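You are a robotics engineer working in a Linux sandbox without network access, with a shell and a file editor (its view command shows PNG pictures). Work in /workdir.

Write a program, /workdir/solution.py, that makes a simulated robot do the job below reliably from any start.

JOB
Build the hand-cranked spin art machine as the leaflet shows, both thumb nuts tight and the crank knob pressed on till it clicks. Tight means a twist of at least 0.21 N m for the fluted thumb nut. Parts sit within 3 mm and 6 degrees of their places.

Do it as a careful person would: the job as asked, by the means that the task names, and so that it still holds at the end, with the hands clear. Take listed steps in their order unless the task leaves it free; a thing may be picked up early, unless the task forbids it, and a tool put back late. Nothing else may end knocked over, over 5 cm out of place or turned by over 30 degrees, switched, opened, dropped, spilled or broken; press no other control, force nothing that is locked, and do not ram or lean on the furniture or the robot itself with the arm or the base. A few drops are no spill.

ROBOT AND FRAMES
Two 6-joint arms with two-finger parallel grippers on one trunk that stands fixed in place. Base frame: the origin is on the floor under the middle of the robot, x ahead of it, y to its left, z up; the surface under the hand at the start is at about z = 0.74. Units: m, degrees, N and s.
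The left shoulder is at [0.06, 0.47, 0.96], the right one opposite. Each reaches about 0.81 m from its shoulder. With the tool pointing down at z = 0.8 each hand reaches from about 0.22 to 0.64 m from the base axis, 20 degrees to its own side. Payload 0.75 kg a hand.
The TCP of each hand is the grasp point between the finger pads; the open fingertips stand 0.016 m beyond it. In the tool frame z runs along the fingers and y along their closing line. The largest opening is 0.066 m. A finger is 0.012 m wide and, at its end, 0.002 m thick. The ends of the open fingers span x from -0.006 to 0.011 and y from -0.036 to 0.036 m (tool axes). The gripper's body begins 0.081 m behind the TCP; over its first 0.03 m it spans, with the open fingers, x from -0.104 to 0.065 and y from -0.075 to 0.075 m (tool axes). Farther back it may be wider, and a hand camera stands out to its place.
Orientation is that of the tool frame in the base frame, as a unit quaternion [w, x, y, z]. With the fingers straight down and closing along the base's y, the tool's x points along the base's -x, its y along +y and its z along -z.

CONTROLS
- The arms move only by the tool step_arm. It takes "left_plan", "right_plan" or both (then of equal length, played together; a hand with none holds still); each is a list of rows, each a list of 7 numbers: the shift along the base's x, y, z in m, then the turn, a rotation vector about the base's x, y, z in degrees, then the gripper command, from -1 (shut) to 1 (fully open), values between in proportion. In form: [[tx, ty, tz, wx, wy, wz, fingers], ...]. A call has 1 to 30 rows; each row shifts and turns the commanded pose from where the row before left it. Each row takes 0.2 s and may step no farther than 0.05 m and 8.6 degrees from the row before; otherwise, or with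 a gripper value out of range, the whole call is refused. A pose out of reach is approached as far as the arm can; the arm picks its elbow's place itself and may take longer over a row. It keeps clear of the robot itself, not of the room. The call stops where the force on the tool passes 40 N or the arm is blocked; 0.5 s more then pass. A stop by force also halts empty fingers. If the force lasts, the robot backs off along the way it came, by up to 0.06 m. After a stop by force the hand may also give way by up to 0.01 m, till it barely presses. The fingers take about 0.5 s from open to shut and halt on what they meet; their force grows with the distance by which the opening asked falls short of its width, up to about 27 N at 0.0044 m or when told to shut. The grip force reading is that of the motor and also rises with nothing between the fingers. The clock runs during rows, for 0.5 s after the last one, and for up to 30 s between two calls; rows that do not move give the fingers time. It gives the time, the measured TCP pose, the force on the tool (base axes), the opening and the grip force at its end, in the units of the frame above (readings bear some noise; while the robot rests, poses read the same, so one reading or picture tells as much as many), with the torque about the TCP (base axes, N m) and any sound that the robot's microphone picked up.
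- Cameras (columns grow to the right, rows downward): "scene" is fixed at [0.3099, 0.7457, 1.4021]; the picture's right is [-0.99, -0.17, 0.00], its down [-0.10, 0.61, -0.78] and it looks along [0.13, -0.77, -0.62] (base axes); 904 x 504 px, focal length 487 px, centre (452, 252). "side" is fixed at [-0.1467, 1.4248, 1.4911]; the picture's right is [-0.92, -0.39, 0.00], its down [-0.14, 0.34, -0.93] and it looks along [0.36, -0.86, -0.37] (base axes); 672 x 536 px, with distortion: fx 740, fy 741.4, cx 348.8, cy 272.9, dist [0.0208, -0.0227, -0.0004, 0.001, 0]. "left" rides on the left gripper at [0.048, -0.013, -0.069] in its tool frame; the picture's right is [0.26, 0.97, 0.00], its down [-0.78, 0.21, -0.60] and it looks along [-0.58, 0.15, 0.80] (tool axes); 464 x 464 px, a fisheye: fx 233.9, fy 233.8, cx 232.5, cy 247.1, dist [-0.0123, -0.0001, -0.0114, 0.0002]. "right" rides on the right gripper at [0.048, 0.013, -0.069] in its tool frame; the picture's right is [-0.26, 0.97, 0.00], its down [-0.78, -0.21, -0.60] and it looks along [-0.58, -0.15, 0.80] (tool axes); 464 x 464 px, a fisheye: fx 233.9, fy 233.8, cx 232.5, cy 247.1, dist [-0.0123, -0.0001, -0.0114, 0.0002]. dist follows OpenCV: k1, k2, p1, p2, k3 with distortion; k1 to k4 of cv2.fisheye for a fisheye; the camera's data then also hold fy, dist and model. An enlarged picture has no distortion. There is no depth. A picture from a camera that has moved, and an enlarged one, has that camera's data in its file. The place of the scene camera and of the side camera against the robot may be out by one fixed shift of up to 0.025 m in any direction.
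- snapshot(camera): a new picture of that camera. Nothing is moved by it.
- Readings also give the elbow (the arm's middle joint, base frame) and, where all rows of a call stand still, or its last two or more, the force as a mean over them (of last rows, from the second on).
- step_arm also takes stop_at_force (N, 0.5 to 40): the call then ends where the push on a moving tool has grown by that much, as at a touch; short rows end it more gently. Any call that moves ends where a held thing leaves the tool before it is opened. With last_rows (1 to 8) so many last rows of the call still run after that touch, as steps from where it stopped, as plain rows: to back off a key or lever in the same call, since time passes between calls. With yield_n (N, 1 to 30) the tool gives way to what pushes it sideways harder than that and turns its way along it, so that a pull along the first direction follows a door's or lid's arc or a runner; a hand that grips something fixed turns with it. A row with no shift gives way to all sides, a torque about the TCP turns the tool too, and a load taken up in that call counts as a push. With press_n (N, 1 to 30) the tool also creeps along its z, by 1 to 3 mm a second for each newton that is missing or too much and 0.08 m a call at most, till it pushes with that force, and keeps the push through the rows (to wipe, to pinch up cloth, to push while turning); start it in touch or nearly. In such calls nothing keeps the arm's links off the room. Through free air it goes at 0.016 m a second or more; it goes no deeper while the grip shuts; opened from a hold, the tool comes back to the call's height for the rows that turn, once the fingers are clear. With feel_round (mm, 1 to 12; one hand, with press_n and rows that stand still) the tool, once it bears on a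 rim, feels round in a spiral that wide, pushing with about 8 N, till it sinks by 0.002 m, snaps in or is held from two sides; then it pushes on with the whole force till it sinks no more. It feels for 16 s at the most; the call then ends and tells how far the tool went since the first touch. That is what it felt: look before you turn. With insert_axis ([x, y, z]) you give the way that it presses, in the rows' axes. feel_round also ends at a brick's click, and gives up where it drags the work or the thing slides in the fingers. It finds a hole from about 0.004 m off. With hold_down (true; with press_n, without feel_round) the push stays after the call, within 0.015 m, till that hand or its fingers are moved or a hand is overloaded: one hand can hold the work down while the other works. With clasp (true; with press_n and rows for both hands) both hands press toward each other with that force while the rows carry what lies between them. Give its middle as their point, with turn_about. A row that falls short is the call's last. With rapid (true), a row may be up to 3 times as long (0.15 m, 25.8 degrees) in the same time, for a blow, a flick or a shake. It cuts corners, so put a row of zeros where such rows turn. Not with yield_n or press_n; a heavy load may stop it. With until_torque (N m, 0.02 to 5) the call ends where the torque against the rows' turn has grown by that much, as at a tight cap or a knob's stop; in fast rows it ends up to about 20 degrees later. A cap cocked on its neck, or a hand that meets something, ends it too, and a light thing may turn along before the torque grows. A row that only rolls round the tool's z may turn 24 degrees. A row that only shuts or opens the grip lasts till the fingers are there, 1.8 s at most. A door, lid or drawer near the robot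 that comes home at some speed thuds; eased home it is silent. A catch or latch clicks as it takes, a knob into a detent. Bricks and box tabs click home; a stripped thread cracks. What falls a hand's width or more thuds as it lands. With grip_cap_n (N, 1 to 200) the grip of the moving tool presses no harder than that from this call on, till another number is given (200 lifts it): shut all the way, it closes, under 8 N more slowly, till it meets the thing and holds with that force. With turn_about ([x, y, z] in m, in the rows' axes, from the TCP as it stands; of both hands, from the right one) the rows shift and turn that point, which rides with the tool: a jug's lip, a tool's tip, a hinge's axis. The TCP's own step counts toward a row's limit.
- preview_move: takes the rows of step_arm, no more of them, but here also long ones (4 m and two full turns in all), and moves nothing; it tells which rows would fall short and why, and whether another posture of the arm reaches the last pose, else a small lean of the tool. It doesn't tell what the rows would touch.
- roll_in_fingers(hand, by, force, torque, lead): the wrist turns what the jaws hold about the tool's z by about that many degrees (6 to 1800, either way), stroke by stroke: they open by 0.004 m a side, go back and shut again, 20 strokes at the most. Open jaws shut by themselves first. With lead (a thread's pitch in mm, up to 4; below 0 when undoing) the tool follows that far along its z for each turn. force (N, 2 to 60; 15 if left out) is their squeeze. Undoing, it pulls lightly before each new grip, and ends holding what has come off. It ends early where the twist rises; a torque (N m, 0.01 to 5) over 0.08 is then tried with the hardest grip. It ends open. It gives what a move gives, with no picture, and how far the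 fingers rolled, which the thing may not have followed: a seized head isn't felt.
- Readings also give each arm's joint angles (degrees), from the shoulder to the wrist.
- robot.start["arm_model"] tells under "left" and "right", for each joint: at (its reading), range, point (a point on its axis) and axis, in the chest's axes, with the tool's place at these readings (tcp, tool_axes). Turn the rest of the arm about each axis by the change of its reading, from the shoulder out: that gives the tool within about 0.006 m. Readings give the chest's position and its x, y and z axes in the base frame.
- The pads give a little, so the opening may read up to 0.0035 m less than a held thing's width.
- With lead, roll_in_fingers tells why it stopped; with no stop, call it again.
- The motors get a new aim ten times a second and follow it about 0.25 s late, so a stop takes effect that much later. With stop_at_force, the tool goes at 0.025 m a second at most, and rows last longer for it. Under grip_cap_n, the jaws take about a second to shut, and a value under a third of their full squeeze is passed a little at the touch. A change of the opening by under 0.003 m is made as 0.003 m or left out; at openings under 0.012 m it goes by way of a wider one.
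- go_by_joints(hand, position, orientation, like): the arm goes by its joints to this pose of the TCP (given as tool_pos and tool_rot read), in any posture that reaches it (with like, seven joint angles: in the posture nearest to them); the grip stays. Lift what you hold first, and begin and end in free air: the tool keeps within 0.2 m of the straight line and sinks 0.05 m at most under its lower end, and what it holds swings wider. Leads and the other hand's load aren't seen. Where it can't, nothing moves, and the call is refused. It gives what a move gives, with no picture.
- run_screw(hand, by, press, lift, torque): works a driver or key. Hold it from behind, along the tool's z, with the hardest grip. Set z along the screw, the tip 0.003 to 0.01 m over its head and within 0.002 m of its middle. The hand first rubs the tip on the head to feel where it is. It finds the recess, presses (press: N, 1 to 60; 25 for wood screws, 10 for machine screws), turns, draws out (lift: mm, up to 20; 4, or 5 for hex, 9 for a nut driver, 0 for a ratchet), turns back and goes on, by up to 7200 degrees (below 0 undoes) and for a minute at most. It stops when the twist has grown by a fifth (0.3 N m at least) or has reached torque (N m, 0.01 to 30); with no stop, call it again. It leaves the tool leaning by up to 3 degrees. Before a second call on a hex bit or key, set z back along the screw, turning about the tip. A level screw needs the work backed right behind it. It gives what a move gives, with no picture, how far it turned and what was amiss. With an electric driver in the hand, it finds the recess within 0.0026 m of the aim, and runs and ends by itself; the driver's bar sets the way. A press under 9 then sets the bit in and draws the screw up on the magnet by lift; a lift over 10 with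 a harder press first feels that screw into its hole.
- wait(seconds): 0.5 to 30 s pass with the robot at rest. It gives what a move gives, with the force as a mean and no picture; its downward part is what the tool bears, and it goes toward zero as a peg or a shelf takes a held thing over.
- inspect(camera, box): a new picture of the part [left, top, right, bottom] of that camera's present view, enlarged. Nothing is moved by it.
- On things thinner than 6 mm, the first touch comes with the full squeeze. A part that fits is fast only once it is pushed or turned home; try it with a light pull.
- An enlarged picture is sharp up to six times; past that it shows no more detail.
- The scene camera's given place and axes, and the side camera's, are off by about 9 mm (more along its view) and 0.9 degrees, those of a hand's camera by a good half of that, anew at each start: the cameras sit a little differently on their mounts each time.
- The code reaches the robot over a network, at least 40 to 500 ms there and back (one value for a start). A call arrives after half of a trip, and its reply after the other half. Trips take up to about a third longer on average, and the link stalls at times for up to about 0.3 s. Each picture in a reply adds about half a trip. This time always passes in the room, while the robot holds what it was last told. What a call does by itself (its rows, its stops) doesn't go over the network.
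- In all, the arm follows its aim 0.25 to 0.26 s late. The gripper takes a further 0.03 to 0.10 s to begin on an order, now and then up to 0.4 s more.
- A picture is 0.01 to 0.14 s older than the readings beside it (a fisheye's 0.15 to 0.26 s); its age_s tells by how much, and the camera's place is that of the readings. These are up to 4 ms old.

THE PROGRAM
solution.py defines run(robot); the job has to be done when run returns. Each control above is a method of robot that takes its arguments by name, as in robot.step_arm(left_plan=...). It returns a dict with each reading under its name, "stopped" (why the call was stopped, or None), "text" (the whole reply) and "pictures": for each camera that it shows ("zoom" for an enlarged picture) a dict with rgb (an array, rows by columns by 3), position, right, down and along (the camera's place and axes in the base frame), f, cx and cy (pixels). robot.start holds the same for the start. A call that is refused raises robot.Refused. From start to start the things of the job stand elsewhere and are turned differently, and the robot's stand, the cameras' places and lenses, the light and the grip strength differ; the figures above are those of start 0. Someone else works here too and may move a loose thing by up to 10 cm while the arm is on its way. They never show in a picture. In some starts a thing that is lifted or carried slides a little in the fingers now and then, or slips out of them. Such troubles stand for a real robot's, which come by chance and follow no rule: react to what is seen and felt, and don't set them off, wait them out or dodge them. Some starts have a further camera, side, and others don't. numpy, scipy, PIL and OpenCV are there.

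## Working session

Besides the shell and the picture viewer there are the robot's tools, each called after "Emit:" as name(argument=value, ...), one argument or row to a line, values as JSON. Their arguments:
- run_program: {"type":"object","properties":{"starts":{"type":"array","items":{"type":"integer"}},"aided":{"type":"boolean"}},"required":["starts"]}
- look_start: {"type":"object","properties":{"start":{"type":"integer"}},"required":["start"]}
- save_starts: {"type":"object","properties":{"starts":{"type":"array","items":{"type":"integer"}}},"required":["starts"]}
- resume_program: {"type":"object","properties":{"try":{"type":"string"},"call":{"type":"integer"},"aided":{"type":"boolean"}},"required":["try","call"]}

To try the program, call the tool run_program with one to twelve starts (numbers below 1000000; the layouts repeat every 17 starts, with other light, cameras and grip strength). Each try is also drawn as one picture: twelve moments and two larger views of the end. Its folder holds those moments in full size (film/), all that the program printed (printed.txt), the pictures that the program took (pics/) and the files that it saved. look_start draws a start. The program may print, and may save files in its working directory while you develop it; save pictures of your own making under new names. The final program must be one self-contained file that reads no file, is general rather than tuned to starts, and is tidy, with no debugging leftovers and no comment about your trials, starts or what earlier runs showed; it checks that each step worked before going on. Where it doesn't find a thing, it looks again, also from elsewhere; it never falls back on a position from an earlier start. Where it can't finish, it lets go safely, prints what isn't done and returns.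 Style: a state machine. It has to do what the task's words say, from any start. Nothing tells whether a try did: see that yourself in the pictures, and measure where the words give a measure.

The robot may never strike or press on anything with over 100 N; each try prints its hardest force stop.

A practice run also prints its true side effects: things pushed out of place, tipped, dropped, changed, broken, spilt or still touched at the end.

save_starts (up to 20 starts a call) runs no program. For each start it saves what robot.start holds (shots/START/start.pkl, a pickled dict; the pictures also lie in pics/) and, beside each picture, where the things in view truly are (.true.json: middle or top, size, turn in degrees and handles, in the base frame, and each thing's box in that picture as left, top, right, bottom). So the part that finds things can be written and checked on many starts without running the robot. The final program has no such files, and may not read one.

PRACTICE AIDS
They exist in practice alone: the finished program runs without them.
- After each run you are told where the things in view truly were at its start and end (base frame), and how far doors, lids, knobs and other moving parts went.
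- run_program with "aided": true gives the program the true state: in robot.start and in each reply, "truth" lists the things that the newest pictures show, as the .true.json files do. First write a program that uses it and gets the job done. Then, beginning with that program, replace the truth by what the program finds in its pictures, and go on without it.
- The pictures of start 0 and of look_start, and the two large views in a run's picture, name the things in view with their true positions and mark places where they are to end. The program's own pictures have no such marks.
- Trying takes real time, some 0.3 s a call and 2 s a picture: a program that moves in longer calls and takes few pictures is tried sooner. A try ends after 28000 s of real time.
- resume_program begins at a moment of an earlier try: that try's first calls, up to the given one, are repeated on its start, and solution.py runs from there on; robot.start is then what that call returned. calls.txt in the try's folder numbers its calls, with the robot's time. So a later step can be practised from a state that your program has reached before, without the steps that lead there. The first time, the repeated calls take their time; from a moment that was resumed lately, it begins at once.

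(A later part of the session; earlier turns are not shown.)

```bash
cd /workdir; sed -n 1,330p src/l_task.py
```

```text
from k_plan import *


# ---------------------------------------------------------------- the job

# A part, what it goes on, its seat there (mm), the heights over the seat at which it meets a guide (mm),
# and the angle after which it looks the same again if it is to lie in line with the base.
Step = collections.namedtuple("Step", "kind support seat entries period")
STEPS = (*(Step("bush", "base", (x, 0, BUSH_FOOT), (33,), 0) for x in (CRANK_X, MIDDLE_X, SPINDLE_X)),
         Step("crank gear", "base", (CRANK_X, 0, GEAR_FOOT), (25,), 90),
         Step("double gear", "base", (MIDDLE_X, 0, GEAR_FOOT), (25,), 0),
         Step("spindle gear", "base", (SPINDLE_X, 0, GEAR_FOOT), (25,), 90),
         *(Step("pillar", "base", (x, 0, PLATE_TOP), (59,), 0) for x in (STUD_X, -STUD_X)),
         Step("bridge", "base", (0, 0, BRIDGE_FOOT), (37, 21), 0),
         *(Step("nut", "base", (x, 0, BRIDGE_TOP), (10,), 0) for x in (STUD_X, -STUD_X)),
         Step("teal bottle", "base", (-STUD_X, HOLDER_Y, PLATE_TOP), (14.3,), 0),
         Step("pink bottle", "base", (-STUD_X, -HOLDER_Y, PLATE_TOP), (14.3,), 0),
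         Step("bowl", "bridge", (SPINDLE_X, 0, 8), (12,), 0),
         Step("cradle", "spindle gear", (0, 0, 57.3), (12.7,), 180),
         Step("canvas", "cradle", (0, 0, 17), (7,), 0),
         Step("ring", "bowl", (0, 0, RING_FOOT), (8.4,), 0),
         Step("crank arm", "crank gear", (0, 0, 41.5), (12.5,), 360),
         Step("knob", "crank arm", (CRANK_THROW, 0, 12), (15.8,), 0))
TURNS = {"bridge": (0,), "cradle": (0, 90, 180, 270), "canvas": (0, 180), "crank arm": (0, 90, 180, 270)}
TURNING = (("crank arm", "knob", "knob", 360), ("cradle", "canvas", "cradle", 180))
LANDMARKS = ("bridge", "bowl", "ring")
PATIENCE = 12
PITCH, FLUTE, ROLL_END, STROKES = 0.00125, 45, 154, 13
FULL_TWIST, LASTING_TWIST = 0.4, 0.3
HALF_TOOTH = 13


class Builder:
    """The state machine. Each state is a method that gives the next state, or None at the end."""

    def __init__(self, robot):
        self.robot, self.world = robot, World(robot)
        self.arm = self.move = self.trouble = None
        self.surveyed = False
        self.begin(0)

    def begin(self, done):
        self.done, self.tries, self.world.setbacks = done, collections.Counter(), 0
        self.scouted, self.tight, self.spin = False, False, 0.0

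    def run(self, state):
        while state:
            try:
                state = state()
            except (Setback, self.robot.Refused, np.linalg.LinAlgError) as setback:
                self.trouble, state = setback, self.recover

    @property
    def step(self):
        return STEPS[min(self.done, len(STEPS) - 1)]

    @property
    def support(self):
        return self.world.first(self.step.support)

    @property
    def clicked(self):
        return any(arm.clicked for arm in self.world.arms.values())

    def count(self, what):
        self.tries[what] += 1
        return self.tries[what]

    # -- getting about

    def travel(self, arm, goal):
        for other in self.world.arms.values():
            if other is not arm:
                self.park(other)
        self.fly(arm, goal)

    def fly(self, arm, goal):
        self.arm, arm.parked = arm, False
        arm.take_aim()
        arm.glide(Space(self.world).route(arm, goal))

    def park(self, arm):
        if not arm.parked:
            self.fly(arm, pose(tool_rotation(0), (0.25, 0.42 * SIDES[arm.side], 1.03)))
            arm.parked = True

    def rise(self, height=HOVER, pace=0.012):
        self.arm.line(within_reach(self.arm, raised(self.arm.hand, height)), pace, free=False)

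    def view(self, arm, point, distance, heading=0, lean=0):
        """Brings the arm's camera to look at a point. Tells whether it can get there."""
        goal = viewpoint(Space(self.world), arm, point, distance, heading, lean)
        if goal is not None:
            arm.asked = OPEN
            self.travel(arm, goal)
            arm.rest()
        return goal is not None

    def nearer_arm(self, point):
        return self.world.arms["left" if point[1] > 0 else "right"]

    # -- finding things

    def calibrate(self):
        """Each arm learns its errors from its own fingers and from the base."""
        world = self.world
        for side, arm in world.arms.items():
            for x, y in ((0.43, 0.1), (0.43, -0.1), (0.35, 0.25), (0.5, 0.0), (0.35, -0.25)):
                if self.view(arm, (x, y * SIDES[side], TABLE_Z), 0.33, -15 * SIDES[side]) and arm.calibrate_mount() \
                        and (world.base in world.look(arm) if world.base else world.find_base(arm)):
                    break
            else:
                raise Setback("the base is not to be seen")
            for heading, lean, distance in ((-60, 15, 0.3), (15, 25, 0.27)):
                if self.view(arm, world.base.middle + (0, 0.05 * SIDES[side], 0), distance, heading * SIDES[side], lean):
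                    world.observe(arm, [arm.picture(), arm.close_up(world.base.points)], [world.base])
        return self.survey

    def vantages(self, wander=0.0):
        grid = np.array([(x, side * y, 0) for side in (-1, 1) for x, y in ((-0.1, 0.12), (0.15, 0.12), (0.15, 0.42), (-0.1, 0.42))])
        random = np.random.default_rng(self.count("vantages"))
        return [(self.world.base.pose[:3, 3] + offset + wander * random.uniform(-1, 1, 3) * (0.07, 0.12, 0),
                 wander * random.uniform(-70, 70)) for offset in grid]

    def scan(self, point, heading, distance, kinds):
        world, arm = self.world, self.nearer_arm(point)
        if self.view(arm, point, distance, heading):
            world.look(arm)
            if not world.leaflet:
                world.find_leaflet(arm)
            world.discover(arm, kinds or world.missing())

    def survey(self):
        for point, heading in self.vantages():
            self.scan(point, heading, 0.3, KIT)
        for point, heading in self.vantages(1.0):
            if self.world.missing():
                self.scan(point, heading, 0.25, None)
        self.surveyed = True
        return self.choose

    def search(self):
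        """Looks for the part that is due, first round where it was, and from new places each time."""
        world, kind = self.world, self.step.kind
        if self.count("search") > PATIENCE or self.tries["in vain"] > 4:
            self.trouble = f"the {kind} is not to be found"
            return self.give_up
        if self.tries["search"] > 1:
            world.fallen.add(kind)
        if self.tries["in vain"]:
            world.distrust()
        places = self.vantages(1.0)
        for lost in [thing for thing in world.things if thing.kind == kind and thing.doubted][-1:]:
            places.sort(key=lambda place: np.linalg.norm(place[0] - lost.middle))
            places = [(lost.middle, heading) for _, heading in places[:2]] + places
        for point, heading in places:
            if not world.loose(kind):
                self.scan(point, heading, 0.24, None)
        self.tries["in vain"] += not world.loose(kind)
        return self.choose

    def scout(self):
        """Looks at the square that the next part goes on."""
        gear = self.support
        top = apply(gear.pose, (0, 0, self.step.seat[2] / 1e3))
        for arm in sorted(self.world.arms.values(), key=lambda arm: -top[1] * SIDES[arm.side]):
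            for heading in (-30, 15):
                if self.view(arm, top, 0.16, heading * SIDES[arm.side], 10):
                    self.world.observe(arm, [arm.picture()], self.landmarks())
                    self.scouted = self.world.find_square(arm, gear)
                    if self.scouted:
                        return self.choose
        raise Setback(f"the square on the {gear.kind} is not to be seen")

    def landmarks(self):
        return [self.world.base] + [thing for thing in self.world.certain if thing.seat is not None and thing.kind not in SQUARES
                                    and thing.kind in (*LANDMARKS, self.step.support)]

    # -- choosing

    def seats(self, part):
        """The poses in which the part is in its place, and what it costs that they are out of line with the base."""
        step, support = self.step, self.support
        place = apply(support.pose, np.array(step.seat) / 1e3)
        angles = yaw(support.pose) + support.square + np.array(TURNS.get(step.kind, ANY_WAY), float)
        askew = np.abs(wrapped(angles - yaw(self.world.base.pose), step.period or 360)) * bool(step.period)
        return np.array([pose(rot_z(angle - part.square), place) for angle in angles]), np.minimum(askew / 15, 1) + askew / 90

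    def best_move(self):
        parts = self.world.loose(self.step.kind)
        move = cheapest_move(clearing(self.world) if self.step.kind == "teal bottle" else ())
        if move is NO_MOVE:
            move = plan(self.world, parts, *self.seats(parts[0]), self.step.entries[0] / 1e3 + 0.015)
        return move

    def choose(self):
        if self.done == len(STEPS):
            return self.straighten
        kind = self.step.kind
        if not self.world.loose(kind):
            return self.search
        if self.step.support in SQUARES and not self.scouted:
            return self.scout
        self.move = self.best_move()
        if kind == "bridge" and self.move.cost > 7 and self.count("tow") <= 2:
            return self.tow
        if self.move is NO_MOVE:
            for part in self.world.loose(kind):
                part.doubted = True
            raise Setback(f"the {kind} can't be taken")
        return self.approach

    # -- fetching

    def hover(self, arm, part, grasp):
        """Goes over a part and looks whether it is still there."""
        self.travel(arm, within_reach(arm, backed(part.pose @ grasp, HOVER)))
        arm.rest()
        self.world.look(arm)
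        there = self.world.confirm(arm, part, self.round_pad(part, grasp))
        if not there:
            self.world.fallen |= {part.kind} if self.count("gone") > 1 else set()
            self.world.discover(arm, self.world.missing())
        return there

    @staticmethod
    def round_pad(part, grasp):
        points = part.points
        return points[np.linalg.norm(points - apply(part.pose @ grasp, PAD), axis=1) < 0.065]

    def approach(self):
        move = self.move
        arm, part = move.arm, move.part
        arm.asked = opening_for(move.grasp.width)
        if not self.hover(arm, part, move.grasp.taken):
            return self.choose
        if part.kind in SQUARES and tilt(part.pose) < 20:
            self.world.find_square(arm, part)
        self.move = self.best_move() if self.world.loose(self.step.kind) else NO_MOVE
        if self.move.part is not part or self.move.arm is not arm:
            return self.choose if self.count("rethink") < PATIENCE else self.give_up
        off = difference(backed(part.pose @ self.move.grasp.taken, HOVER), arm.hand)
        arm.asked = opening_for(self.move.grasp.width)
        if np.linalg.norm(off[:2]) > 0.012 or np.linalg.norm(off[3:]) > 0.15:
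            if not self.hover(arm, part, self.move.grasp.taken):
                return self.choose
        return self.take

    def reach_down(self, arm, part, grasp):
        """Lowers the fingers to a pose on the part, with a last look on the way."""
        arm.home_in(within_reach(arm, backed(part.pose @ grasp, HOVER)), PAD, 0.003, tries=2)
        arm.line(backed(part.pose @ grasp, 0.012), 0.015)
        arm.rest()
        view = arm.picture()
        if part.seat is not None:
            self.world.observe(arm, [view], self.landmarks())
        elif not self.world.confirm(arm, part, self.round_pad(part, grasp)):
            raise Setback(f"the {part.kind} is not where it was")
        goal = part.pose @ grasp
        arm.line(backed(goal, 0.004), 0.006)
        arm.home_in(backed(goal, 0.004), PAD, 0.0012, 0.03, 3)
        arm.line(goal, 0.004, free=False)
        arm.home_in(goal, PAD, 0.0015, 0.03, 1, free=False)

    def take(self):
        arm, part, grasp = self.arm, self.move.part, self.move.grasp
        self.reach_down(arm, part, grasp.taken)
        arm.grip(0)
        if not self.grips():
            self.world.belief.reset(part, on_table(part))
            raise Setback(f"the fingers missed the {part.kind}")
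        self.world.things.remove(part)
        arm.held, arm.grasp = part, grasp.held
        if part.points[:, 2].min() < TABLE_Z + 0.004 and not part.propped:
            part.home = part.pose
        part.propped = False
        if part.kind == "nut" and self.depth_on_guide() and tilt(part.pose) < 5:
            return self.tighten
        self.lift()
        arm.rest()
        self.look_at_hold()
        return self.carry

    def depth_on_guide(self):
        """How far down the held part is on the guide that leads to its seat."""
        arm = self.arm
        off = difference(arm.hand @ inv(arm.grasp), self.seats(arm.held)[0][0])
        return max(self.step.entries[0] / 1e3 - off[2], 0) * (np.linalg.norm(off[:2]) < 0.005)

    def lift(self):
        self.rise(0.015 + self.depth_on_guide(), 0.008)

    def grips(self):
        return -0.006 < self.arm.opening - self.move.grasp.width < 0.003

    def look_at_hold(self, *also):
        arm = self.arm
        if not self.grips():
            raise Setback(f"the {arm.held.kind} has slipped")
        arm.own_things()
        views = [arm.picture(), arm.close_up(np.vstack([self.round_pad(arm.held, arm.grasp), *also]))]
        self.world.check_hold(arm, views)
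        return views

    def tow(self):
        """Pulls the bridge nearer by a finger in its hole."""
        bridge = self.world.loose("bridge")[0]
        way = towing(self.world, bridge)
        if way:
            arm, hook, pull = way
            arm.asked = 0.02
            turned_before = bridge.pose[:3, 0]
            if self.hover(arm, bridge, hook) and turned_before @ bridge.pose[:3, 0] > 0.9:
                arm.grip(0)
                self.reach_down(arm, bridge, hook)
                bridge.pose = bridge.pose @ shift(x=pull)
                self.world.belief.reset(bridge, spread([8, 8, 0.3], [0.3, 0.3, 4]))
                arm.line(bridge.pose @ hook, 0.01, free=False)
                arm.line(bridge.pose @ shift(x=-0.004) @ hook, free=False)
                self.rise()
                arm.asked = OPEN
                self.hover(arm, bridge, hook)
        return self.choose

    # -- placing

    @property
    def goal(self):
        move = self.move
        return self.seats(move.part)[0][move.seat] @ pose(rot_z(self.spin)) if move.spot is None else move.spot
```

```bash
cd /workdir; sed -n 331,650p src/l_task.py
```

```text
    def hand_over_goal(self, height):
        return raised(self.goal, height) @ self.arm.grasp

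    def carry(self):
        self.spin, height = 0.0, self.step.entries[0] / 1e3 if self.move.spot is None else 0.0
        self.travel(self.arm, within_reach(self.arm, self.hand_over_goal(height + 0.012)))
        return self.insert if self.move.spot is None else self.set_down

    @property
    def offset(self):
        """The twist that takes the held part from its goal to where it is."""
        return difference(self.arm.hand @ inv(self.arm.grasp), self.goal)

    def sink(self, height, pace=0.005, free=False):
        """Lowers the part in one go till its foot is so high over its goal."""
        self.arm.line(self.hand_over_goal(height), pace, free=free)

    def feed(self, height, sway=0.0015, twist=0.0, patience=9, clear=np.inf, stride=0.002):
        """Lowers the part in small steps, so that it presses lightly at most. Where it is held up, it is worked
        sideways and to and fro. Above the height `clear` it touches nothing. Tells whether it got down."""
        arm, bias, stalls, lowest = self.arm, np.zeros(2), 0, self.offset[2]
        lever = np.clip(arm.held.shape.radius, 0.04, 0.16)
        while self.offset[2] > height + 0.001 and stalls < patience:
            level = max(self.offset[2] - stride, height) - 0.0005 * min(stalls, 4)
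            search = max(stalls - 2, 0)
            aside = bias + sway * min(search / 2, 1.5) * np.array([np.cos(2.4 * search), np.sin(2.4 * search)])
            turn = np.radians(twist) * min(stalls, 4) / 4 * (-1) ** stalls
            arm.nudge(twisted(self.goal, np.r_[aside, level, 0, 0, turn]) @ arm.grasp, inv(arm.grasp)[:3, 3], lever,
                      free=level > clear)
            stalls = stalls + 1 if self.offset[2] > lowest - 0.0008 else 0
            lowest = min(lowest, self.offset[2]) if stalls == 0 else lowest
            bias = np.clip(bias - 0.6 * self.offset[:2], -0.002, 0.002) if stalls in (1, 2) else bias * 0.7
        return self.offset[2] <= height + 0.001

    def set_down(self):
        self.arm.rest()
        self.look_at_hold()
        self.sink(0.005)
        self.feed(0.0, 0.0, patience=2, clear=0.002)
        return self.topple if self.move.topples else self.release

    def topple(self):
        """Lets a tilted part fall on its feet, and draws the fingers out from under it."""
        arm, part = self.arm, self.arm.held
        self.hand_over()
        arm.grip(OPEN)
        arm.line(within_reach(arm, arm.hand @ shift(z=-0.05 - 0.4 * min(part.shape.radius, 0.1))), 0.01, free=False)
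        self.rise()
        part.doubted = True
        self.world.fallen.add(part.kind)
        return self.choose

    def line_up(self, entry):
        """Looks at the part and its seat, and brings the part's mouth right over its guide."""
        arm, world = self.arm, self.world
        arm.rest()
        guide = apply(self.goal, np.outer((0, entry), UP))
        views = self.look_at_hold(guide)
        if arm.held.score < GOOD_FIT and self.count("unclear") <= 2:
            raise Setback(f"it is unclear how the {arm.held.kind} is held")
        world.observe(arm, views, self.landmarks())
        for height in (entry + 0.008, entry + 0.004):
            if self.offset[2] > height + 0.0015:
                self.sink(height, 0.004, free=True)
        self.centre(min(self.offset[2], entry + 0.004), free=True)

    def centre(self, height, free=False):
        arm = self.arm
        arm.home_in(self.hand_over_goal(height), inv(arm.grasp)[:3, 3], 0.0009, np.clip(arm.held.shape.radius, 0.04, 0.16), 3,
                    free=free)

    def ease(self):
        """Frees a part that is held up on its guide: lifts it a little, sets it straight and turns a gear's teeth on."""
        height = self.offset[2] + 0.003
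        self.sink(height)
        self.arm.rest()
        self.look_at_hold()
        if "gear" in self.step.kind:
            self.spin += np.sign(self.arm.rolled) * HALF_TOOTH / self.count("spin") ** 0.5
        self.sink(height)
        self.centre(height)

    def insert(self):
        step = self.step
        for arm in self.world.arms.values():
            arm.clicked = False
        for entry in [entry / 1e3 for entry in step.entries]:
            self.line_up(entry)
            if step.kind == "nut":
                self.feed(entry - 0.003, patience=3, clear=entry)
                return self.tighten
            if not self.feed(max(entry - 0.006, 0.0), twist=4 * (step.kind in TURNS), clear=entry):
                raise Setback(f"the {step.kind} does not go on")
        low = 0.003 if step.kind == "knob" else 0.001
        for attempt in range(3):
            if attempt:
                self.ease()
            self.feed(low, 0.0005, patience=4, stride=0.002 if step.kind == "knob" else 0.004)
            if self.offset[2] < low + 0.0025:
                return self.release
        raise Setback(f"the {step.kind} does not go home")

    def hand_over(self):
        """The held part is taken to stay where it is."""
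        arm = self.arm
        arm.own_things()
        self.world.add(arm.held, on_table(arm.held))
        arm.held = None

    def let_go(self):
        self.arm.grip(opening_for(self.move.grasp.width))
        self.arm.line(within_reach(self.arm, backed(self.arm.hand, HOVER)), 0.012, free=False)

    def release(self):
        arm, part, goal = self.arm, self.arm.held, self.goal
        self.hand_over()
        self.let_go()
        if self.move.spot is not None:
            part.pose = goal
            self.hover(arm, part, self.move.grasp.held)
            return self.choose
        return self.press if part.kind == "knob" else self.check

    def tighten(self):
        """Screws the nut down stroke by stroke, briskly while it is high, till it takes the full twist."""
        arm, height, turned = self.arm, self.offset[2], 0.0
        start = shift(*(self.goal[:3, 3] - apply(arm.hand, ON_AXIS))[:2]) @ arm.hand
        self.hand_over()
        for _ in range(STROKES):
            before = arm.rolled
            brisk = height - (turned + ROLL_END - before) / 360 * PITCH > 0.0006
            try:
                arm.roll(ROLL_END - before, 23.9 if brisk else 8, until_torque=0.2)
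            except Stopped:
                self.tight = self.grips() and self.twist_home()
            turned += arm.rolled - before
            if self.tight or not self.grips():
                break
            arm.grip(opening_for(self.move.grasp.width))
            arm.take_aim()
            arm.roll(-FLUTE * ((arm.rolled + ROLL_END + 8) // FLUTE), 23.9)
            lower = arm.joints_for(raised(start, -min(turned / 360 * PITCH, height)))
            arm.home_in(arm.hand_at(np.r_[lower[:5], arm.q[5]]), PAD, 0.001, tries=2, free=False)
            arm.grip(0)
        self.let_go()
        return self.check

    def twist_home(self):
        """Turns on a little at a time. Tells whether the nut has taken the full twist."""
        arm = self.arm
        for _ in range(14):
            arm.roll(1.2, 2)
            if arm.twist > FULL_TWIST:
                arm.rest(1.0)
                if arm.twist > LASTING_TWIST:
                    return True
        return False

    def press(self):
        """Pushes the knob down with the shut fingers, harder and harder till it clicks."""
        knob = self.move.part
        arm, touch = pressing(self.world, knob)
        arm.asked = OPEN
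        self.travel(arm, within_reach(arm, raised(knob.pose @ touch, 0.03)))
        arm.rest()
        found, aside = self.measure(), np.zeros(2)
        if found.score < GOOD_FIT or np.linalg.norm(difference(found.pose, self.goal)[:2]) > 0.004:
            return self.check
        top = pose(knob.pose[:3, :3], found.pose[:3, 3]) @ touch
        arm.grip(0)
        for height in (0.008, 0.003):
            arm.line(raised(top, height), 0.005)
        arm.home_in(raised(top, 0.003), (0, 0, TIP), 0.001, 0.03, 3)
        with contextlib.suppress(Stopped):
            for depth in np.arange(0.003, 0.06, 0.003):
                aside += 0.7 * arm.miss(top, (0, 0, TIP))[:2]
                arm.follow([arm.joints_for(shift(*aside, -depth) @ top)], free=False)
                if self.clicked or arm.force[2] > 36:
                    break
        self.rise(0.004, 0.002)
        self.rise(0.03)
        arm.grip(OPEN)
        return self.check

    def measure(self):
        """The part as one look finds it near its seat."""
        arm, world, part = self.arm, self.world, self.move.part
        part.pose = self.goal
        views = [arm.picture(), arm.close_up(self.round_pad(part, self.move.grasp.held))]
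        world.observe(arm, views, self.landmarks())
        others, tries = [thing for thing in world.scene(arm) if thing is not part], []
        for height in np.arange(0, self.step.entries[0] / 1e3, 0.006):
            tries.append(Thing(part.kind, raised(self.goal, height)))
            tries[-1].score = fit_alone(views, arm.camera, tries[-1], others, spread([1, 1, 3], [2, 2, 10]), 5).overall
            if tries[-1].score > GOOD_FIT + 0.15:
                break
        return max(tries, key=lambda thing: thing.score)

    def in_seat(self, found):
        off = difference(found.pose, self.goal)
        return found.score > GOOD_FIT and np.linalg.norm(off[:2]) < 0.003 and tilt(found.pose) < 4 \
            and abs(off[2]) < (0.003 if self.tight else 0.002)

    def check(self):
        """Looks whether the part is in its seat, if need be from other sides. If it isn't, it counts as loose again."""
        arm, world, part = self.arm, self.world, self.move.part
        arm.rest()
        world.settle()
        looks = [self.measure()]
        for heading in (-45, 0):
            if not self.in_seat(looks[-1]) and self.view(arm, part.middle, 0.17 + part.shape.radius, heading * SIDES[arm.side], 25):
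                looks.append(self.measure())
        if part.kind == "knob" and self.in_seat(looks[-1]) and not self.clicked:
            self.trouble = "the knob does not click"
            return self.press if self.count("press") < 3 else self.give_up
        if not (self.in_seat(looks[-1]) or part.kind == "knob" and self.clicked) or part.kind == "nut" and not self.tight:
            found = max(looks, key=lambda thing: thing.score)
            part.pose, part.doubted = found.pose, found.score < GOOD_FIT
            world.belief.tie(part, world.base, spread([1, 1, 1.5], [1, 1, 5]))
            raise Setback(f"the {part.kind} is not in its seat")
        part.pose = pose(rot_z(yaw(looks[-1].pose)), (*looks[-1].pose[:2, 3], self.goal[2, 3]))
        part.seat = inv(world.base.pose) @ part.pose
        world.settle()
        self.begin(self.done + 1)
        return self.choose

    def straighten(self):
        """The press on the knob may have turned the works. Brings the crank, then the cradle, in line with the base."""
        world = self.world
        for wheel, rider, handle, period in TURNING:
            wheel, rider, handle = map(world.first, (wheel, rider, handle))
            arm = self.nearer_arm(wheel.middle - (0, 0.03, 0))
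            for heading in (-30, 10):
                if self.view(arm, rider.middle, 0.2, heading * SIDES[arm.side], 5):
                    world.observe(arm, [arm.picture()], [world.base, *map(world.first, LANDMARKS)])
                    if world.find_turn(arm, wheel, rider, range(-90, 90, 10)):
                        break
            askew = wrapped(yaw(wheel.pose) - yaw(world.base.pose), period)
            if abs(askew) > 3.5 and self.count(wheel.kind) <= 3:
                self.turn(handle, -askew, wheel.pose[:3, 3], (wheel, rider))
                return self.straighten
        return self.finish

    def turn(self, handle, degrees, axis, riders):
        """Grips a seated part and swings it about an upright axis."""
        move = cheapest_move(Planner(self.world, handle, [swung(handle.pose, degrees, axis)]).direct())
        if move is not NO_MOVE:
            arm, opening = move.arm, opening_for(move.grasp.width)
            arm.asked = opening
            self.travel(arm, within_reach(arm, raised(handle.pose @ move.grasp.held, HOVER)))
            arm.rest()
            self.world.observe(arm, [arm.picture()], [self.world.base, *map(self.world.first, LANDMARKS)])
            self.reach_down(arm, handle, move.grasp.held)
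            arm.grip(0)
            start = arm.hand
            arm.glide([swung(start, angle, axis) for angle in np.linspace(0, degrees, 12)], 0.004, free=False)
            arm.home_in(swung(start, degrees, axis), PAD, 0.001, tries=2, free=False)
            for thing in riders:
                thing.pose = swung(thing.pose, degrees, axis)
                thing.seat = inv(self.world.base.pose) @ thing.pose
            arm.grip(opening)
            self.rise()

    # -- ends

    def recover(self):
        """Gets the hand free after a setback. A held part is tried again, and now and then taken anew."""
        arm, world = self.arm, self.world
        world.setbacks += 1
        if world.setbacks > PATIENCE:
            return self.give_up
        if arm and arm.held and self.grips():
            self.lift()
            return self.put_back if self.count("retry") % 3 == 0 or arm.held.score < GOOD_FIT else self.carry
        if arm and arm.held:
            arm.held.doubted = True
            world.fallen.add(arm.held.kind)
            self.hand_over()
        if arm:
            arm.grip(max(arm.asked, opening_for(arm.opening)))
            self.rise()
        return self.choose if self.surveyed else self.calibrate

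    def put_back(self):
        if self.move.part.home is not None:
            self.move = self.move._replace(spot=self.move.part.home, topples=False)
        return self.carry

    def give_up(self):
        """Tells what is not done, and sets down what is held."""
        left = [step.kind for step in STEPS[self.done:]] or ["lining up the crank and the cradle"]
        print(f"Not done: {', '.join(left)} ({self.trouble})")
        arm = self.arm
        with contextlib.suppress(Setback, self.robot.Refused):
            if arm and arm.held and arm.held.home is not None:
                self.lift()
                self.put_back()
                self.carry()
                self.set_down()
        with contextlib.suppress(Setback, self.robot.Refused):
            if arm:
                if arm.held:
                    self.hand_over()
                arm.grip(max(arm.asked, opening_for(arm.opening)))
                self.rise()
        return self.finish

    def finish(self):
        for arm in 2 * list(self.world.arms.values()):
            with contextlib.suppress(Setback, self.robot.Refused):
                self.park(arm)


def run(robot):
    builder = Builder(robot)
    builder.run(builder.calibrate)
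```

```bash
cd /workdir; cat src/i_world.py
```

```text
from h_find import *


# ---------------------------------------------------------------- what is known of the things on the table

KIT = {**dict.fromkeys(KEY_COLOURS, 1), "bush": 3, "pillar": 2, "nut": 2}
SMALL = ("bush", "pillar", "nut", "knob", "crank arm", "spindle gear")
LOPSIDED = ("bridge", "knob", "crank arm")
DECK = Shape([Solid(None, block(770, 833, 356, 1220))])
LEAFLET_STAND = Shape([Solid(None, block(0, 3, 480, 260, (0, 135)))])
TABLE_LOW, TABLE_HIGH = np.array([-0.25, -0.7]), np.array([0.5, 0.7])


def on_table(thing):
    """How far off a part may be that was found on the table, or propped on something."""
    wide = 3 + 50 * thing.shape.radius
    if thing.propped:
        return spread(wide, 8)
    return spread([wide, wide, 0.3], [0.3, 0.3, {"nut": 15, "spindle gear": 10}.get(thing.kind, 4 if wide > 6 else 8)])


class World:
    def __init__(self, robot):
        self.belief = Belief()
        self.arms = {side: Arm(robot, side, self.belief) for side in SIDES}
        self.things = [Thing("deck", shift(), DECK)]
        self.base = self.leaflet = None
        self.fallen, self.setbacks = set(), 0

    @property
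    def certain(self):
        return [thing for thing in self.things if not thing.doubted]

    def scene(self, arm):
        return self.certain + arm.own_things()

    def first(self, kind):
        return next(thing for thing in self.things if thing.kind == kind)

    def loose(self, kind):
        return [thing for thing in self.things if thing.kind == kind and thing.seat is None and not thing.doubted]

    def missing(self):
        kinds = [thing.kind for thing in self.certain]
        kinds += [arm.held.kind for arm in self.arms.values() if arm.held]
        return [kind for kind, count in KIT.items() if kinds.count(kind) < count]

    def distrust(self):
        """A part that is not to be found may have been taken for another."""
        for kind in SMALL:
            kin = sorted((thing for thing in self.certain if thing.kind == kind), key=lambda thing: (thing.seat is None, -thing.score))
            for rank, thing in enumerate(kin):
                thing.doubted = thing.seat is None and (rank >= KIT[kind] or thing.score < 0.8)

    def add(self, thing, root):
        self.things.append(thing)
        self.belief.reset(thing, root)

    def observe(self, arm, views, subjects):
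        """Learns from a fit of the subjects and gives those that fit. What is seated rides with the base."""
        seen = self.belief.observe(arm, views, subjects, self.certain) if subjects else []
        for thing in self.things:
            if thing.seat is not None and thing in seen:
                thing.seat = inv(self.base.pose) @ thing.pose
            elif thing.seat is not None:
                thing.pose = self.base.pose @ thing.seat
        return seen

    def look(self, arm):
        """Takes a picture, learns from the loose things in it and doubts those that it should show but doesn't."""
        view = arm.picture()
        near = [thing for thing in self.certain if thing.seat is None and view.shows(arm.pixels(thing.points)).mean() > 0.25
                and np.linalg.norm(thing.middle - arm.camera[:3, 3]) < 0.38 + thing.shape.radius]
        seen = self.observe(arm, [view], [thing for thing in near if thing is self.base])
        parts = [thing for thing in near if thing.kind in KIT]
        seen += self.observe(arm, [view], parts)
        for thing in parts:
            if thing not in seen:
                again = Thing(thing.kind, thing.pose)
                others = [other for other in self.scene(arm) if other is not thing]
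                fit = fit_alone([view], arm.camera, again, others, on_table(thing))
                if fit.count[0] >= 20 and fit.overall > GOOD_FIT + 0.1:
                    thing.pose = again.pose
                    self.belief.reset(thing, on_table(thing) / 2)
                thing.doubted = fit.count[0] >= 20 and fit.overall < GOOD_FIT - 0.1
        return seen

    def confirm(self, arm, part, points):
        """Takes a close look at these points of a loose part. Tells whether it is there, and learns how it lies."""
        views = [arm.view, arm.close_up(points)]
        others = [thing for thing in self.scene(arm) if thing is not part]
        if part.kind in LOPSIDED:
            about = part.middle if part.kind != "bridge" else part.pose[:3, 3]
            tries = [Thing(part.kind, swung(part.pose, angle, about)) for angle in (0, 180)]
            scores = [fit_alone(views, arm.camera, thing, others, on_table(part)).overall for thing in tries]
            if scores[1] > max(scores[0] + 0.03, GOOD_FIT):
                part.pose, part.doubted = tries[1].pose, False
                self.belief.reset(part, on_table(part) / 2)
        near, far = Thing(part.kind, part.pose), Thing(part.kind, part.pose)
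        stays = fit_alone(views, arm.camera, near, others, on_table(part) / 4).overall
        if fit_alone(views, arm.camera, far, others, on_table(part)).overall > max(stays + 0.05, GOOD_FIT):
            part.pose, part.doubted = far.pose, False
            self.belief.reset(part, on_table(part) / 2)
        part.doubted = part.doubted or not self.observe(arm, views, [part])
        return not part.doubted

    def find_square(self, arm, gear):
        """Finds how the square end of a gear's shaft is turned. Tells whether that worked."""
        tries = [Thing("square", gear.pose @ pose(rot_z(angle)), SQUARES[gear.kind]) for angle in range(0, 90, 15)]
        view, others = arm.close_up(tries[0].points), [thing for thing in self.scene(arm) if thing is not gear]
        others.append(Thing(gear.kind, gear.pose, UNDER_SQUARES[gear.kind]))
        fit = max((fit_alone([view], arm.camera, thing, others, spread(1, [0.3, 0.3, 6])) for thing in tries),
                  key=lambda fit: fit.overall)
        gear.square = yaw(inv(gear.pose) @ fit.subjects[0].pose)
        return fit.overall > 0.45

    def find_turn(self, arm, wheel, rider, angles):
        """Finds how far a seated part has turned with what rides on it. Tells whether that worked."""
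        view, axis, fits = arm.close_up(np.vstack([wheel.points, rider.points])), wheel.pose[:3, 3], []
        others = [thing for thing in self.scene(arm) if thing not in (wheel, rider)]
        root = np.vstack([np.zeros((6, 6)), *(lever(thing.pose[:3, 3] - axis) @ spread(0.8, [0.3, 0.3, 6]) for thing in (wheel, rider))])
        for angle in angles:
            pair = [Thing(thing.kind, swung(thing.pose, angle, axis)) for thing in (wheel, rider)]
            fits.append(Fit([view], arm.camera, pair, pair + others, root, 5))
        best = max(fits, key=lambda fit: fit.overall)
        for thing, found in zip((wheel, rider), best.subjects) if best.overall > GOOD_FIT else ():
            thing.pose, thing.seat, thing.doubted = found.pose, inv(self.base.pose) @ found.pose, False
        return best.overall > GOOD_FIT

    def check_hold(self, arm, views):
        """Measures how the part sits in the fingers. Tells whether that worked."""
        hand, part, things = arm.hand, arm.held, self.scene(arm)
        axes = np.kron(np.eye(2), hand[:3, :3])
        axes[:3, 3:] = np.cross(hand[:3, :3].T, part.pose[:3, 3] - apply(hand, PAD)).T
        near, wide = axes @ spread([2, 0.7, 2], [1.5, 3, 2.5]), axes @ spread([4, 1, 4], [3, 9, 6])
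        slides = [sign * 1.4 * wide[:, k] for k in (4, 0, 2) for sign in (-1, 1)]
        best, part.score = None, 0.0
        for root, slide in ((near, 0), (wide, 0), *((wide, slide) for slide in slides)):
            again = Thing(part.kind, twisted(part.pose, np.zeros(6) + slide))
            score = fit_alone(views, arm.camera, again, [t for t in things if t is not part], root, 5).overall
            if score > part.score + 0.06:
                best, part.score = again, score
            if part.score > 0.8:
                break
        if part.score > GOOD_FIT:
            arm.grasp = inv(best.pose) @ hand
        return part.score > GOOD_FIT

    def settle(self):
        """After a touch the base may have shifted, and what is seated with it."""
        self.belief.loosen(self.base, spread([0.7, 0.7, 0], [0, 0, 0.2]))
        for thing in self.certain:
            if thing.seat is not None:
                self.belief.tie(thing, self.base, spread(0.5, [0.3, 0.3, 0.2 if thing.kind == "bridge" else 4]))

    def find_base(self, arm):
        view = arm.picture()
        root = np.hstack([np.vstack([spread(3, 2.5), np.zeros((6, 6))]),
                          np.vstack([np.zeros((6, 6)), spread([6, 6, 0.3], [0.1, 0.1, 3])])])
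        for at in Scan(view, arm.camera, self.scene(arm)).bases():
            base = Thing("base", at)
            if Fit([view], arm.camera, [base], self.things + [base], root, 6, riders=arm.own_things()).overall > 0.6:
                self.base = base
                self.add(base, spread([15, 15, 0.3], [0.1, 0.1, 3]))
                return bool(self.observe(arm, [view], [base]))
        return False

    def find_leaflet(self, arm):
        """The leaflet stands somewhere behind the base. It is in the way, and its drawings are not parts."""
        tries = [Thing("leaflet", pose(rot_z(-90), self.base.pose[:3, 3] + (0.235, y, 0))) for y in np.arange(-0.3, 0.31, 0.06)]
        fits = [fit_alone([arm.view], arm.camera, thing, self.scene(arm), spread([25, 25, 0.5], [0.5, 0.5, 5]), 5)
                for thing in tries]
        best = max(fits, key=lambda fit: fit.overall * (fit.count[0] > 80))
        if best.overall > 0.82 and best.count[0] > 80:
            self.leaflet = best.subjects[0]
            stand = Thing("stand", self.leaflet.pose, LEAFLET_STAND)
            self.things = [thing for thing in self.things if thing.kind not in KIT
                           or LEAFLET_STAND.distance(apply(inv(stand.pose), thing.middle[None]) * [1, 1, 0])[0] > 0]
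            self.things += [self.leaflet, stand]

    def discover(self, arm, kinds):
        """Searches the newest picture for parts of these kinds, the large ones first. Gives those found."""
        if {"nut", "knob", "pillar"} & set(kinds):
            kinds = {"nut", "knob", "pillar", *kinds}
        found, close_ups = [], []
        for small in (False, True):
            group = [kind for kind in KIT if kind in kinds and (kind in SMALL) == small]
            scan = Scan(arm.view, arm.camera, self.scene(arm)) if group else None
            offers = [self.examine(arm, scan, guesses, close_ups)
                      for kind in group for guesses in scan.candidates(kind, kind in self.fallen)]
            for thing in sorted(filter(None, offers), key=lambda thing: -thing.score):
                rivals = [other for other in self.certain if overlapping(thing, other)]
                if (thing.kind in self.missing() or thing.kind not in self.fallen) and \
                        all(other.kind in KIT and other.seat is None and other.score < thing.score - 0.1 for other in rivals):
                    self.things = [other for other in self.things if other not in rivals]
                    self.add(thing, on_table(thing))
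                    found.append(thing)
        if found:
            self.observe(arm, [arm.view, *close_ups], found)
            self.things = [thing for thing in self.things if thing not in found or thing.score > GOOD_FIT - 0.1]
        missing = self.missing()
        self.things = [thing for thing in self.things if not thing.doubted or thing.kind in missing]
        return found

    def examine(self, arm, scan, guesses, close_ups):
        """The best of some guesses at a thing, if its edges are where they should be."""
        things, offers = self.scene(arm), []
        for thing in guesses:
            fallen, place = thing.kind in self.fallen, (thing.middle - self.base.pose[:3, 3])[:2]
            if scan.in_sight(thing) < (0.5 if fallen else 0.75) or (place < TABLE_LOW).any() or (place > TABLE_HIGH).any():
                continue
            if fallen and not thing.propped:
                guesses.append(copy.copy(thing))
                guesses[-1].propped = True
            thing.score = fit_alone([arm.view], arm.camera, thing, things, on_table(thing), 4 + 2 * thing.propped).overall
            if thing.kind in SMALL and thing.score > 0.5:
                inside = apply(inv(arm.camera), thing.points)
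                if not any(view.shows(view.project(inside)).all() for view in close_ups):
                    close_ups.append(arm.close_up(thing.points))
                view = max(close_ups, key=lambda view: view.shows(view.project(inside)).mean())
                thing.score = fit_alone([view], arm.camera, thing, things, on_table(thing) / 2).overall
            thing.score -= 0.08 * thing.propped
            colour = KEY_COLOURS[thing.kind]
            faint = colour == "white" or colour == "steel" and (thing.propped or tilt(thing.pose) > 20)
            if thing.score > (0.82 if faint else GOOD_FIT) and (colour != "white" or scan.stands_out(thing)):
                offers.append(thing)
        return max(offers, key=lambda thing: thing.score, default=None)


def overlapping(a, b):
    if np.linalg.norm(a.middle - b.middle) > a.shape.radius + b.shape.radius:
        return False
    depth = -0.004 if a.propped else -0.001
    return any(np.mean(one.shape.distance(apply(inv(one.pose), other.points)) < depth) > 0.08
               or one.shape.distance(apply(inv(one.pose), other.middle[None]))[0] < depth for one, other in ((a, b), (b, a))) \
        or np.linalg.norm(a.middle - b.middle) < 0.008 + 0.3 * min(a.shape.radius, b.shape.radius) * (a.kind == b.kind)
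```

```bash
cd /workdir; cat src/g_arm.py; cat dev/lg.py
```

```text
from f_belief import *


# ---------------------------------------------------------------- one arm: its calibration, its moves and its camera

OPEN, TIP, PAD = 0.066, 0.016, np.array([0.0007, 0.0, 0.012])


class Setback(Exception):
    """A step did not work out."""


class Stopped(Setback):
    """The robot cut a move short."""


class Arm:
    """Works in true hand poses. Its error is made of joint offsets, the stand's twist, the hand's twist and a drift."""

    OFFSETS, STAND, WRIST, DRIFT = slice(0, 6), slice(6, 12), slice(12, 18), slice(18, 24)
    SPREAD = np.r_[1.2, 0.8, 1.0, 3.5, 2.5, 3.5, np.diag(spread([1.5, 1.5, 3], 0.15)), np.diag(spread(1, 0.3)),
                   np.diag(spread(0.7, 0.15))]
    FINGER_FRAME = shift(0.0027, 0, -0.0015)
    DEAD_BAND = np.array([0.12, 0.8, 0.36, 0.08, 0.2, 0.17])
    JITTER = np.array([0.04, 0.06, 0.1, 0.05, 0.08, 0.06])

    def __init__(self, robot, side, belief):
        self.robot, self.side, self.belief = robot, side, belief
        self.error = np.zeros(len(self.SPREAD))
        belief.reset(self, np.diag(self.SPREAD))
        self.lead = np.outer([-1, 1], self.DEAD_BAND)
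        self.way = np.zeros(6)
        self.asked, self.held, self.grasp = OPEN, None, None
        self.parked, self.clicked, self.astray = False, False, True
        self.read(robot.start)
        self.aim = forward(side, self.q - self.sag(self.q))[0]
        self.looked_at = self.q
        self.view, self.white = View(robot.start["pictures"][side]), None
        self.mount = inv(forward(side, self.q)[0]) @ self.view.given

    # -- calibration

    def correct(self, change):
        self.error += change

    def frames(self):
        stand = twisted(shift(*shoulder(self.side)), self.error[self.STAND]) @ shift(*-shoulder(self.side))
        return stand, twisted(self.FINGER_FRAME, self.error[self.WRIST] + self.error[self.DRIFT])

    def hand_at(self, q):
        stand, wrist = self.frames()
        return stand @ forward(self.side, q + self.error[self.OFFSETS])[0] @ wrist

    def joints_for(self, hands):
        stand, wrist = self.frames()
        return inverse(self.side, inv(stand) @ hands @ inv(wrist)) - self.error[self.OFFSETS]

    def reach(self, hands):
        """From the shoulder to the wrist."""
        stand, wrist = self.frames()
        return (inv(stand) @ hands @ inv(wrist) @ shift(z=-HAND))[..., :3, 3] - shoulder(self.side)

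    @property
    def hand(self):
        return self.hand_at(self.q)

    @property
    def camera(self):
        return self.hand @ self.mount

    def sensitivity(self, point):
        """The twist about a point that rides on the hand, for each part of the error."""
        hand, points, axes = forward(self.side, self.q + self.error[self.OFFSETS])

        def turns(about, pivots):
            return np.vstack([np.cross(about, point - pivots).T, about.T])

        def frame(about, pivot):
            return np.hstack([np.vstack([about.T, np.zeros((3, 3))]), turns(about, pivot)])
        wrist = frame(hand[:3, :3].T, hand[:3, 3])
        return np.hstack([np.radians(turns(axes, points)), frame(np.eye(3), shoulder(self.side)), wrist, wrist])

    def calibrate_mount(self):
        """Finds the camera's true place on the hand from the open fingers. Tells whether that worked."""
        self.white = None
        views = [self.picture(), self.picture([132, 110, 332, 310])]
        hand = pose(tool_rotation(0), (0, 0, 1))
        things, camera = hand_things(hand, OPEN), hand @ self.mount
        for used, mm, degrees in ((views[:1], 6, 0.5), (views, 1.5, 0.3)):
            fit = Fit(used, camera, things[:2], things, np.vstack([spread(mm, degrees), np.zeros((12, 6))]), rounds=5)
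            camera = fit.camera
        if fit.overall > 0.6:
            self.mount = inv(hand) @ camera
        return fit.overall > 0.6

    # -- readings and pictures

    def read(self, reply):
        """Takes the joint angles from a reply, sharpened by the finer readings of the tool and the elbow."""
        side = self.side
        q = np.delete(reply[side + "_joint angles"], 2).astype(float)
        tool, points, axes = forward(side, q)
        elbow = np.radians(np.cross(axes, points[2] - points).T) * [1, 1, 0, 0, 0, 0]
        off = difference(pose(quat_matrix(reply[side + "_tool_rot"]), reply[side + "_tool_pos"]), tool)
        weight = 1 / np.repeat([0.035, 0.035, 1e-4, 7e-4, 3e-4], 3)
        self.q = q + np.linalg.lstsq(np.vstack([np.eye(6), jacobian(side, q), elbow]) * weight[:, None],
                                     np.r_[np.zeros(6), off, reply[side + "_elbow"] - points[2]] * weight, rcond=None)[0]
        self.opening, self.force, self.moment = (np.array(reply[f"{side}_{name}"]) for name in ("opening", "force", "moment"))
        self.clicked |= any(word in reply["text"].partition("heard")[2] for word in ("click", "snap"))
        self.reply = reply

    def rest(self, seconds=0.5):
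        self.read(self.robot.wait(seconds=seconds))

    def picture(self, box=None):
        travel = np.linalg.norm(self.q - self.looked_at)
        kept = np.ones(len(self.error))
        kept[self.DRIFT] = np.exp(-travel / 30)
        self.belief.fade(self, kept, np.diag(self.SPREAD * np.sqrt(1 - kept ** 2)))
        self.error, self.looked_at = self.error * kept, self.q
        if box is None:
            self.view = View(self.robot.snapshot(camera=self.side)["pictures"][self.side], self.white)
            self.white = self.view.white
            return self.view
        return View(self.robot.inspect(camera=self.side, box=[int(x) for x in box])["pictures"]["zoom"], self.white)

    def pixels(self, points):
        return self.view.project(apply(inv(self.camera), np.atleast_2d(points)))

    def close_up(self, points, margin=10):
        """An enlarged picture of the part of the view that shows these points."""
        pixels = np.clip(self.pixels(points), 0, self.view.size)
        half = np.clip(np.ptp(pixels, axis=0).max() / 2 + margin, 40, 120)
        middle = np.clip((pixels.min(0) + pixels.max(0)) / 2, half, self.view.size - half)
        return self.picture([*middle - half, *middle + half])

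    def own_things(self):
        """What of the hand and its load may hide things."""
        hand = self.hand
        if self.held:
            self.held.pose = hand @ inv(self.grasp)
        return hand_things(hand, self.opening + 0.001 * bool(self.held)) + [self.held] * bool(self.held)

    # -- moves

    @staticmethod
    def sag(q):
        upper, fore = np.sin(np.radians(q[1] + 11)), np.sin(np.radians(q[1] + q[2]))
        return np.array([0, 0.8 * upper + 0.53 * fore, 0.45 * fore, 0, 0, 0])

    def take_aim(self):
        """Once track of the commanded pose is lost, sets it outright to where the hand is."""
        if self.astray:
            self.lead, self.way = np.outer([-1, 1], self.DEAD_BAND), np.zeros(6)
            aim = self.command(np.maximum(self.q, (-180, -180, 30, -180, -180, -180)))
            self.read(self.robot.go_by_joints(hand=self.side, position=aim[:3, 3].tolist(),
                                              orientation=matrix_quat(aim[:3, :3]).tolist(),
                                              like=np.insert(self.q, 2, 0).tolist()))
            self.aim, self.astray = aim, False

    def send(self, aims, **options):
        """Commands these poses in turn, one a row."""
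        rows = []
        for aim in aims:
            step = difference(aim, self.aim)
            parts = int(max(np.linalg.norm(step[:3]) / 0.049, np.linalg.norm(step[3:]) / np.radians(8.5))) + 1
            rows += [np.r_[step[:3], np.degrees(step[3:])] / parts] * parts
            self.aim = aim
        if not self.play(rows, **options):
            raise Stopped("the arm does not get there")

    def play(self, rows, **options):
        """Plays shifts and turns with the opening that is asked. Tells whether no row fell short."""
        rows = np.c_[rows, np.full(len(rows), 2 * self.asked / OPEN - 1)]
        for first in range(0, len(rows), 30):
            reply = self.robot.step_arm(**{self.side + "_plan": rows[first:first + 30].tolist()}, **options)
            self.read(reply)
            if reply["stopped"] or "out of reach" in reply["text"]:
                self.aim, self.way, self.astray = forward(self.side, self.q)[0], np.zeros(6), True
                if reply["stopped"]:
                    raise Stopped(reply["stopped"])
                return False
        return True

    def command(self, q):
        """The pose to ask for so that the joints come to rest at these angles."""
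        lead = self.lead.mean(0) + self.way * (self.lead[1] - self.lead[0]) / 2
        return forward(self.side, q - self.sag(q) + lead)[0]

    def follow(self, path, free=True, **options):
        """Goes through joint angles, leading each joint by its dead band. Moves in free air teach it the bands."""
        aims, last = [], self.q
        for q in path:
            moving = np.abs(q - last) > 0.02
            self.way = np.where(moving, np.sign(q - last), self.way * 0.5)
            aims.append(self.command(q))
            last = np.where(moving, q, last)
        # The robot leaves out very small turns; a slight roll and its undoing make it take the last pose in full.
        roll = pose(rot_z(0.6 * SIDES[self.side] * (1 if self.way[5] > 0 else -1)))
        self.send(aims[:-1] + [aims[-1] @ roll, aims[-1]], **options)
        if free and np.linalg.norm(self.reach(self.hand)) < 0.592:
            miss = np.clip(self.q - path[-1], -1, 1) * (np.abs(self.way) > 0.9)
            self.lead -= miss * np.where(np.outer([-1, 1], self.way) > 0, 0.5, 0.3)
            middle, band = self.lead.mean(0), (self.lead[1] - self.lead[0]) / 2
            self.lead = middle + np.outer([-1, 1], np.clip(band, 0.5 * self.DEAD_BAND, 1.6 * self.DEAD_BAND))
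            self.astray |= np.abs(middle).max() > 1.2

    def glide(self, hands, pace=0.035, **options):
        """Goes through hand poses that lie close together, at about this pace a row, easing in and out."""
        steps = np.array([difference(b, a) for a, b in zip(hands, hands[1:])])
        effort = np.maximum(np.linalg.norm(steps[:, :3], axis=1) / pace, np.linalg.norm(steps[:, 3:], axis=1) / 0.125)
        done = np.r_[0, np.cumsum(effort + 1e-6)]
        count = int(np.ceil(done[-1] + min(done[-1], 1.5)))
        speed = np.minimum(np.minimum(np.arange(count) + 1.5, count - np.arange(count)), 2.5)
        joints = self.joints_for(np.array(hands))
        stops = np.cumsum(speed) / speed.sum() * done[-1]
        self.follow(np.array([np.interp(stops, done, joints[:, j]) for j in range(6)]).T, **options)

    def line(self, goal, pace=0.02, **options):
        self.glide(straight(self.hand, goal), pace, **options)

    def miss(self, goal, point):
        """The twist that takes a point of the hand to where the goal puts it."""
        return difference(goal @ shift(*point), self.hand @ shift(*point))

    def nudge(self, goal, point, lever=0.06, **options):
        """One small move toward the goal. Only joints that help are moved, and they are spared a change of direction."""
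        weight = np.array([1, 1, 0.5, lever, lever, lever])
        off = self.miss(goal, point) * weight
        J = self.sensitivity(apply(self.hand, point))[:, self.OFFSETS] * weight[:, None]
        offers = []
        for used in (np.arange(1, 64)[:, None] >> np.arange(6)) & 1 > 0:
            change = np.zeros(6)
            change[used] = np.linalg.solve(J[:, used].T @ J[:, used] + 5e-8 * np.eye(used.sum()), J[:, used].T @ off)
            jitter = used * np.where(change * self.way > 0, self.JITTER, self.JITTER + 0.15 * self.DEAD_BAND)
            offers.append((np.sum((off - J @ change) ** 2) + np.sum((J * jitter) ** 2) + 5e-8 * change @ change, change))
        self.follow([self.q + min(offers, key=lambda offer: offer[0])[1]], **options)

    def home_in(self, goal, point, within=0.0005, lever=0.06, tries=6, **options):
        """Nudges the hand till a point of it is where the goal puts it. Gives what is left."""
        for attempt in range(tries + 1):
            off = np.linalg.norm(self.miss(goal, point) * [1, 1, 0.5, lever, lever, lever])
            if off < within or attempt == tries:
                return off
            self.nudge(goal, point, lever, **options)

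    @property
    def rolled(self):
        """How far the hand is turned about its own axis."""
        return -SIDES[self.side] * self.q[5]

    @property
    def twist(self):
        """The torque that the hand exerts about its own axis."""
        return -self.moment @ self.hand[:3, 2]

    def roll(self, degrees, pace, **options):
        """Turns the hand about its own axis, which takes the last joint alone."""
        count = int(abs(degrees) / pace) + 1
        self.aim = self.aim @ pose(rot_z(degrees))
        self.play([np.r_[0, 0, 0, self.aim[:3, 2] * degrees / count]] * count, **options)

    def grip(self, opening):
        self.asked = float(np.clip(opening, 0, OPEN))
        self.play(np.zeros((1, 6)))


def straight(start, goal):
    step = difference(goal, start)
    count = int(max(np.linalg.norm(step[:3]) / 0.01, np.linalg.norm(step[3:]) / 0.06)) + 1
    return [twisted(start, step * k / count) for k in range(count + 1)]
"""lg.py RUNGLOB [-v from to]: compact view of logs"""
import sys,glob,re,os
a=sys.argv[1:]
for f in sorted(glob.glob('/workdir/runs/%s*/log.txt'%a[0])):
    L=open(f).read().split('\n')
    if len(a)>1:
        lo,hi=int(a[1]),int(a[2])
        for l in L:
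            m=re.match(r'(\d+) ',l)
            if l and (not m or lo<=int(m[1])<=hi) and (len(a)<4 or re.search(a[3],l)): print(re.sub(r' +',' ',re.sub(r'^(\d+) \d+s',r'\1',l)).replace('[ ','[').replace('-0. ','0 ').replace(' 0. ',' 0 ')[:int(os.environ.get('W',200))])
        continue
    out=[]; last=None
    for l in L:
        m=re.match(r'(\d+) (\d+)s (.*)',l)
        if not m:
            if l.strip(): out.append('\n   '+l[:200])
            continue
        n,t,x=int(m[1]),int(m[2]),m[3].strip()
        if x.startswith('CHOOSE'):
            d=int(x.split()[1])
            if d!=last: out.append('|%d@%d'%(d,n)); last=d
        elif 'injected' in x: pass
        elif x.startswith(('SETBACK','REFUSED','CRASH','END')): out.append('\n   %d(%ds) %s\n  '%(n,t,x[:110]))
        elif x.startswith('twisted'): out.append('tw'+x[7:].replace(' True ',''))
        elif 'heard: snap' in x: out.append('snap')
        elif x.startswith('!') and 'torque grew' not in x: out.append('\n   %d %s\n  '%(n,x[:130]))
        elif x.startswith(('SEARCH','TOW','SET_DOWN','EASE','PUT_BACK','GIVE_UP','TOPPLE')): out.append(x.split()[0].lower())
        elif x.startswith('DROP'): out.append('\n   %d %s'%(n,re.sub(r' +',' ',x)))
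        elif x.startswith('feed') and x.count('(')>9 and 'False' in x: out.append('feed%d@%d'%(x.count('('),n))
        elif x.startswith('hold False'): out.append('nohold@%d'%n)
    o=re.sub(r'\n\s*\n','\n',' '.join(out)).rstrip().replace('set_down','sd'); o=re.sub(r'(\|\d+@\d+ +)+(?=\|)','',o); print(f.split('/')[-2],o)
```

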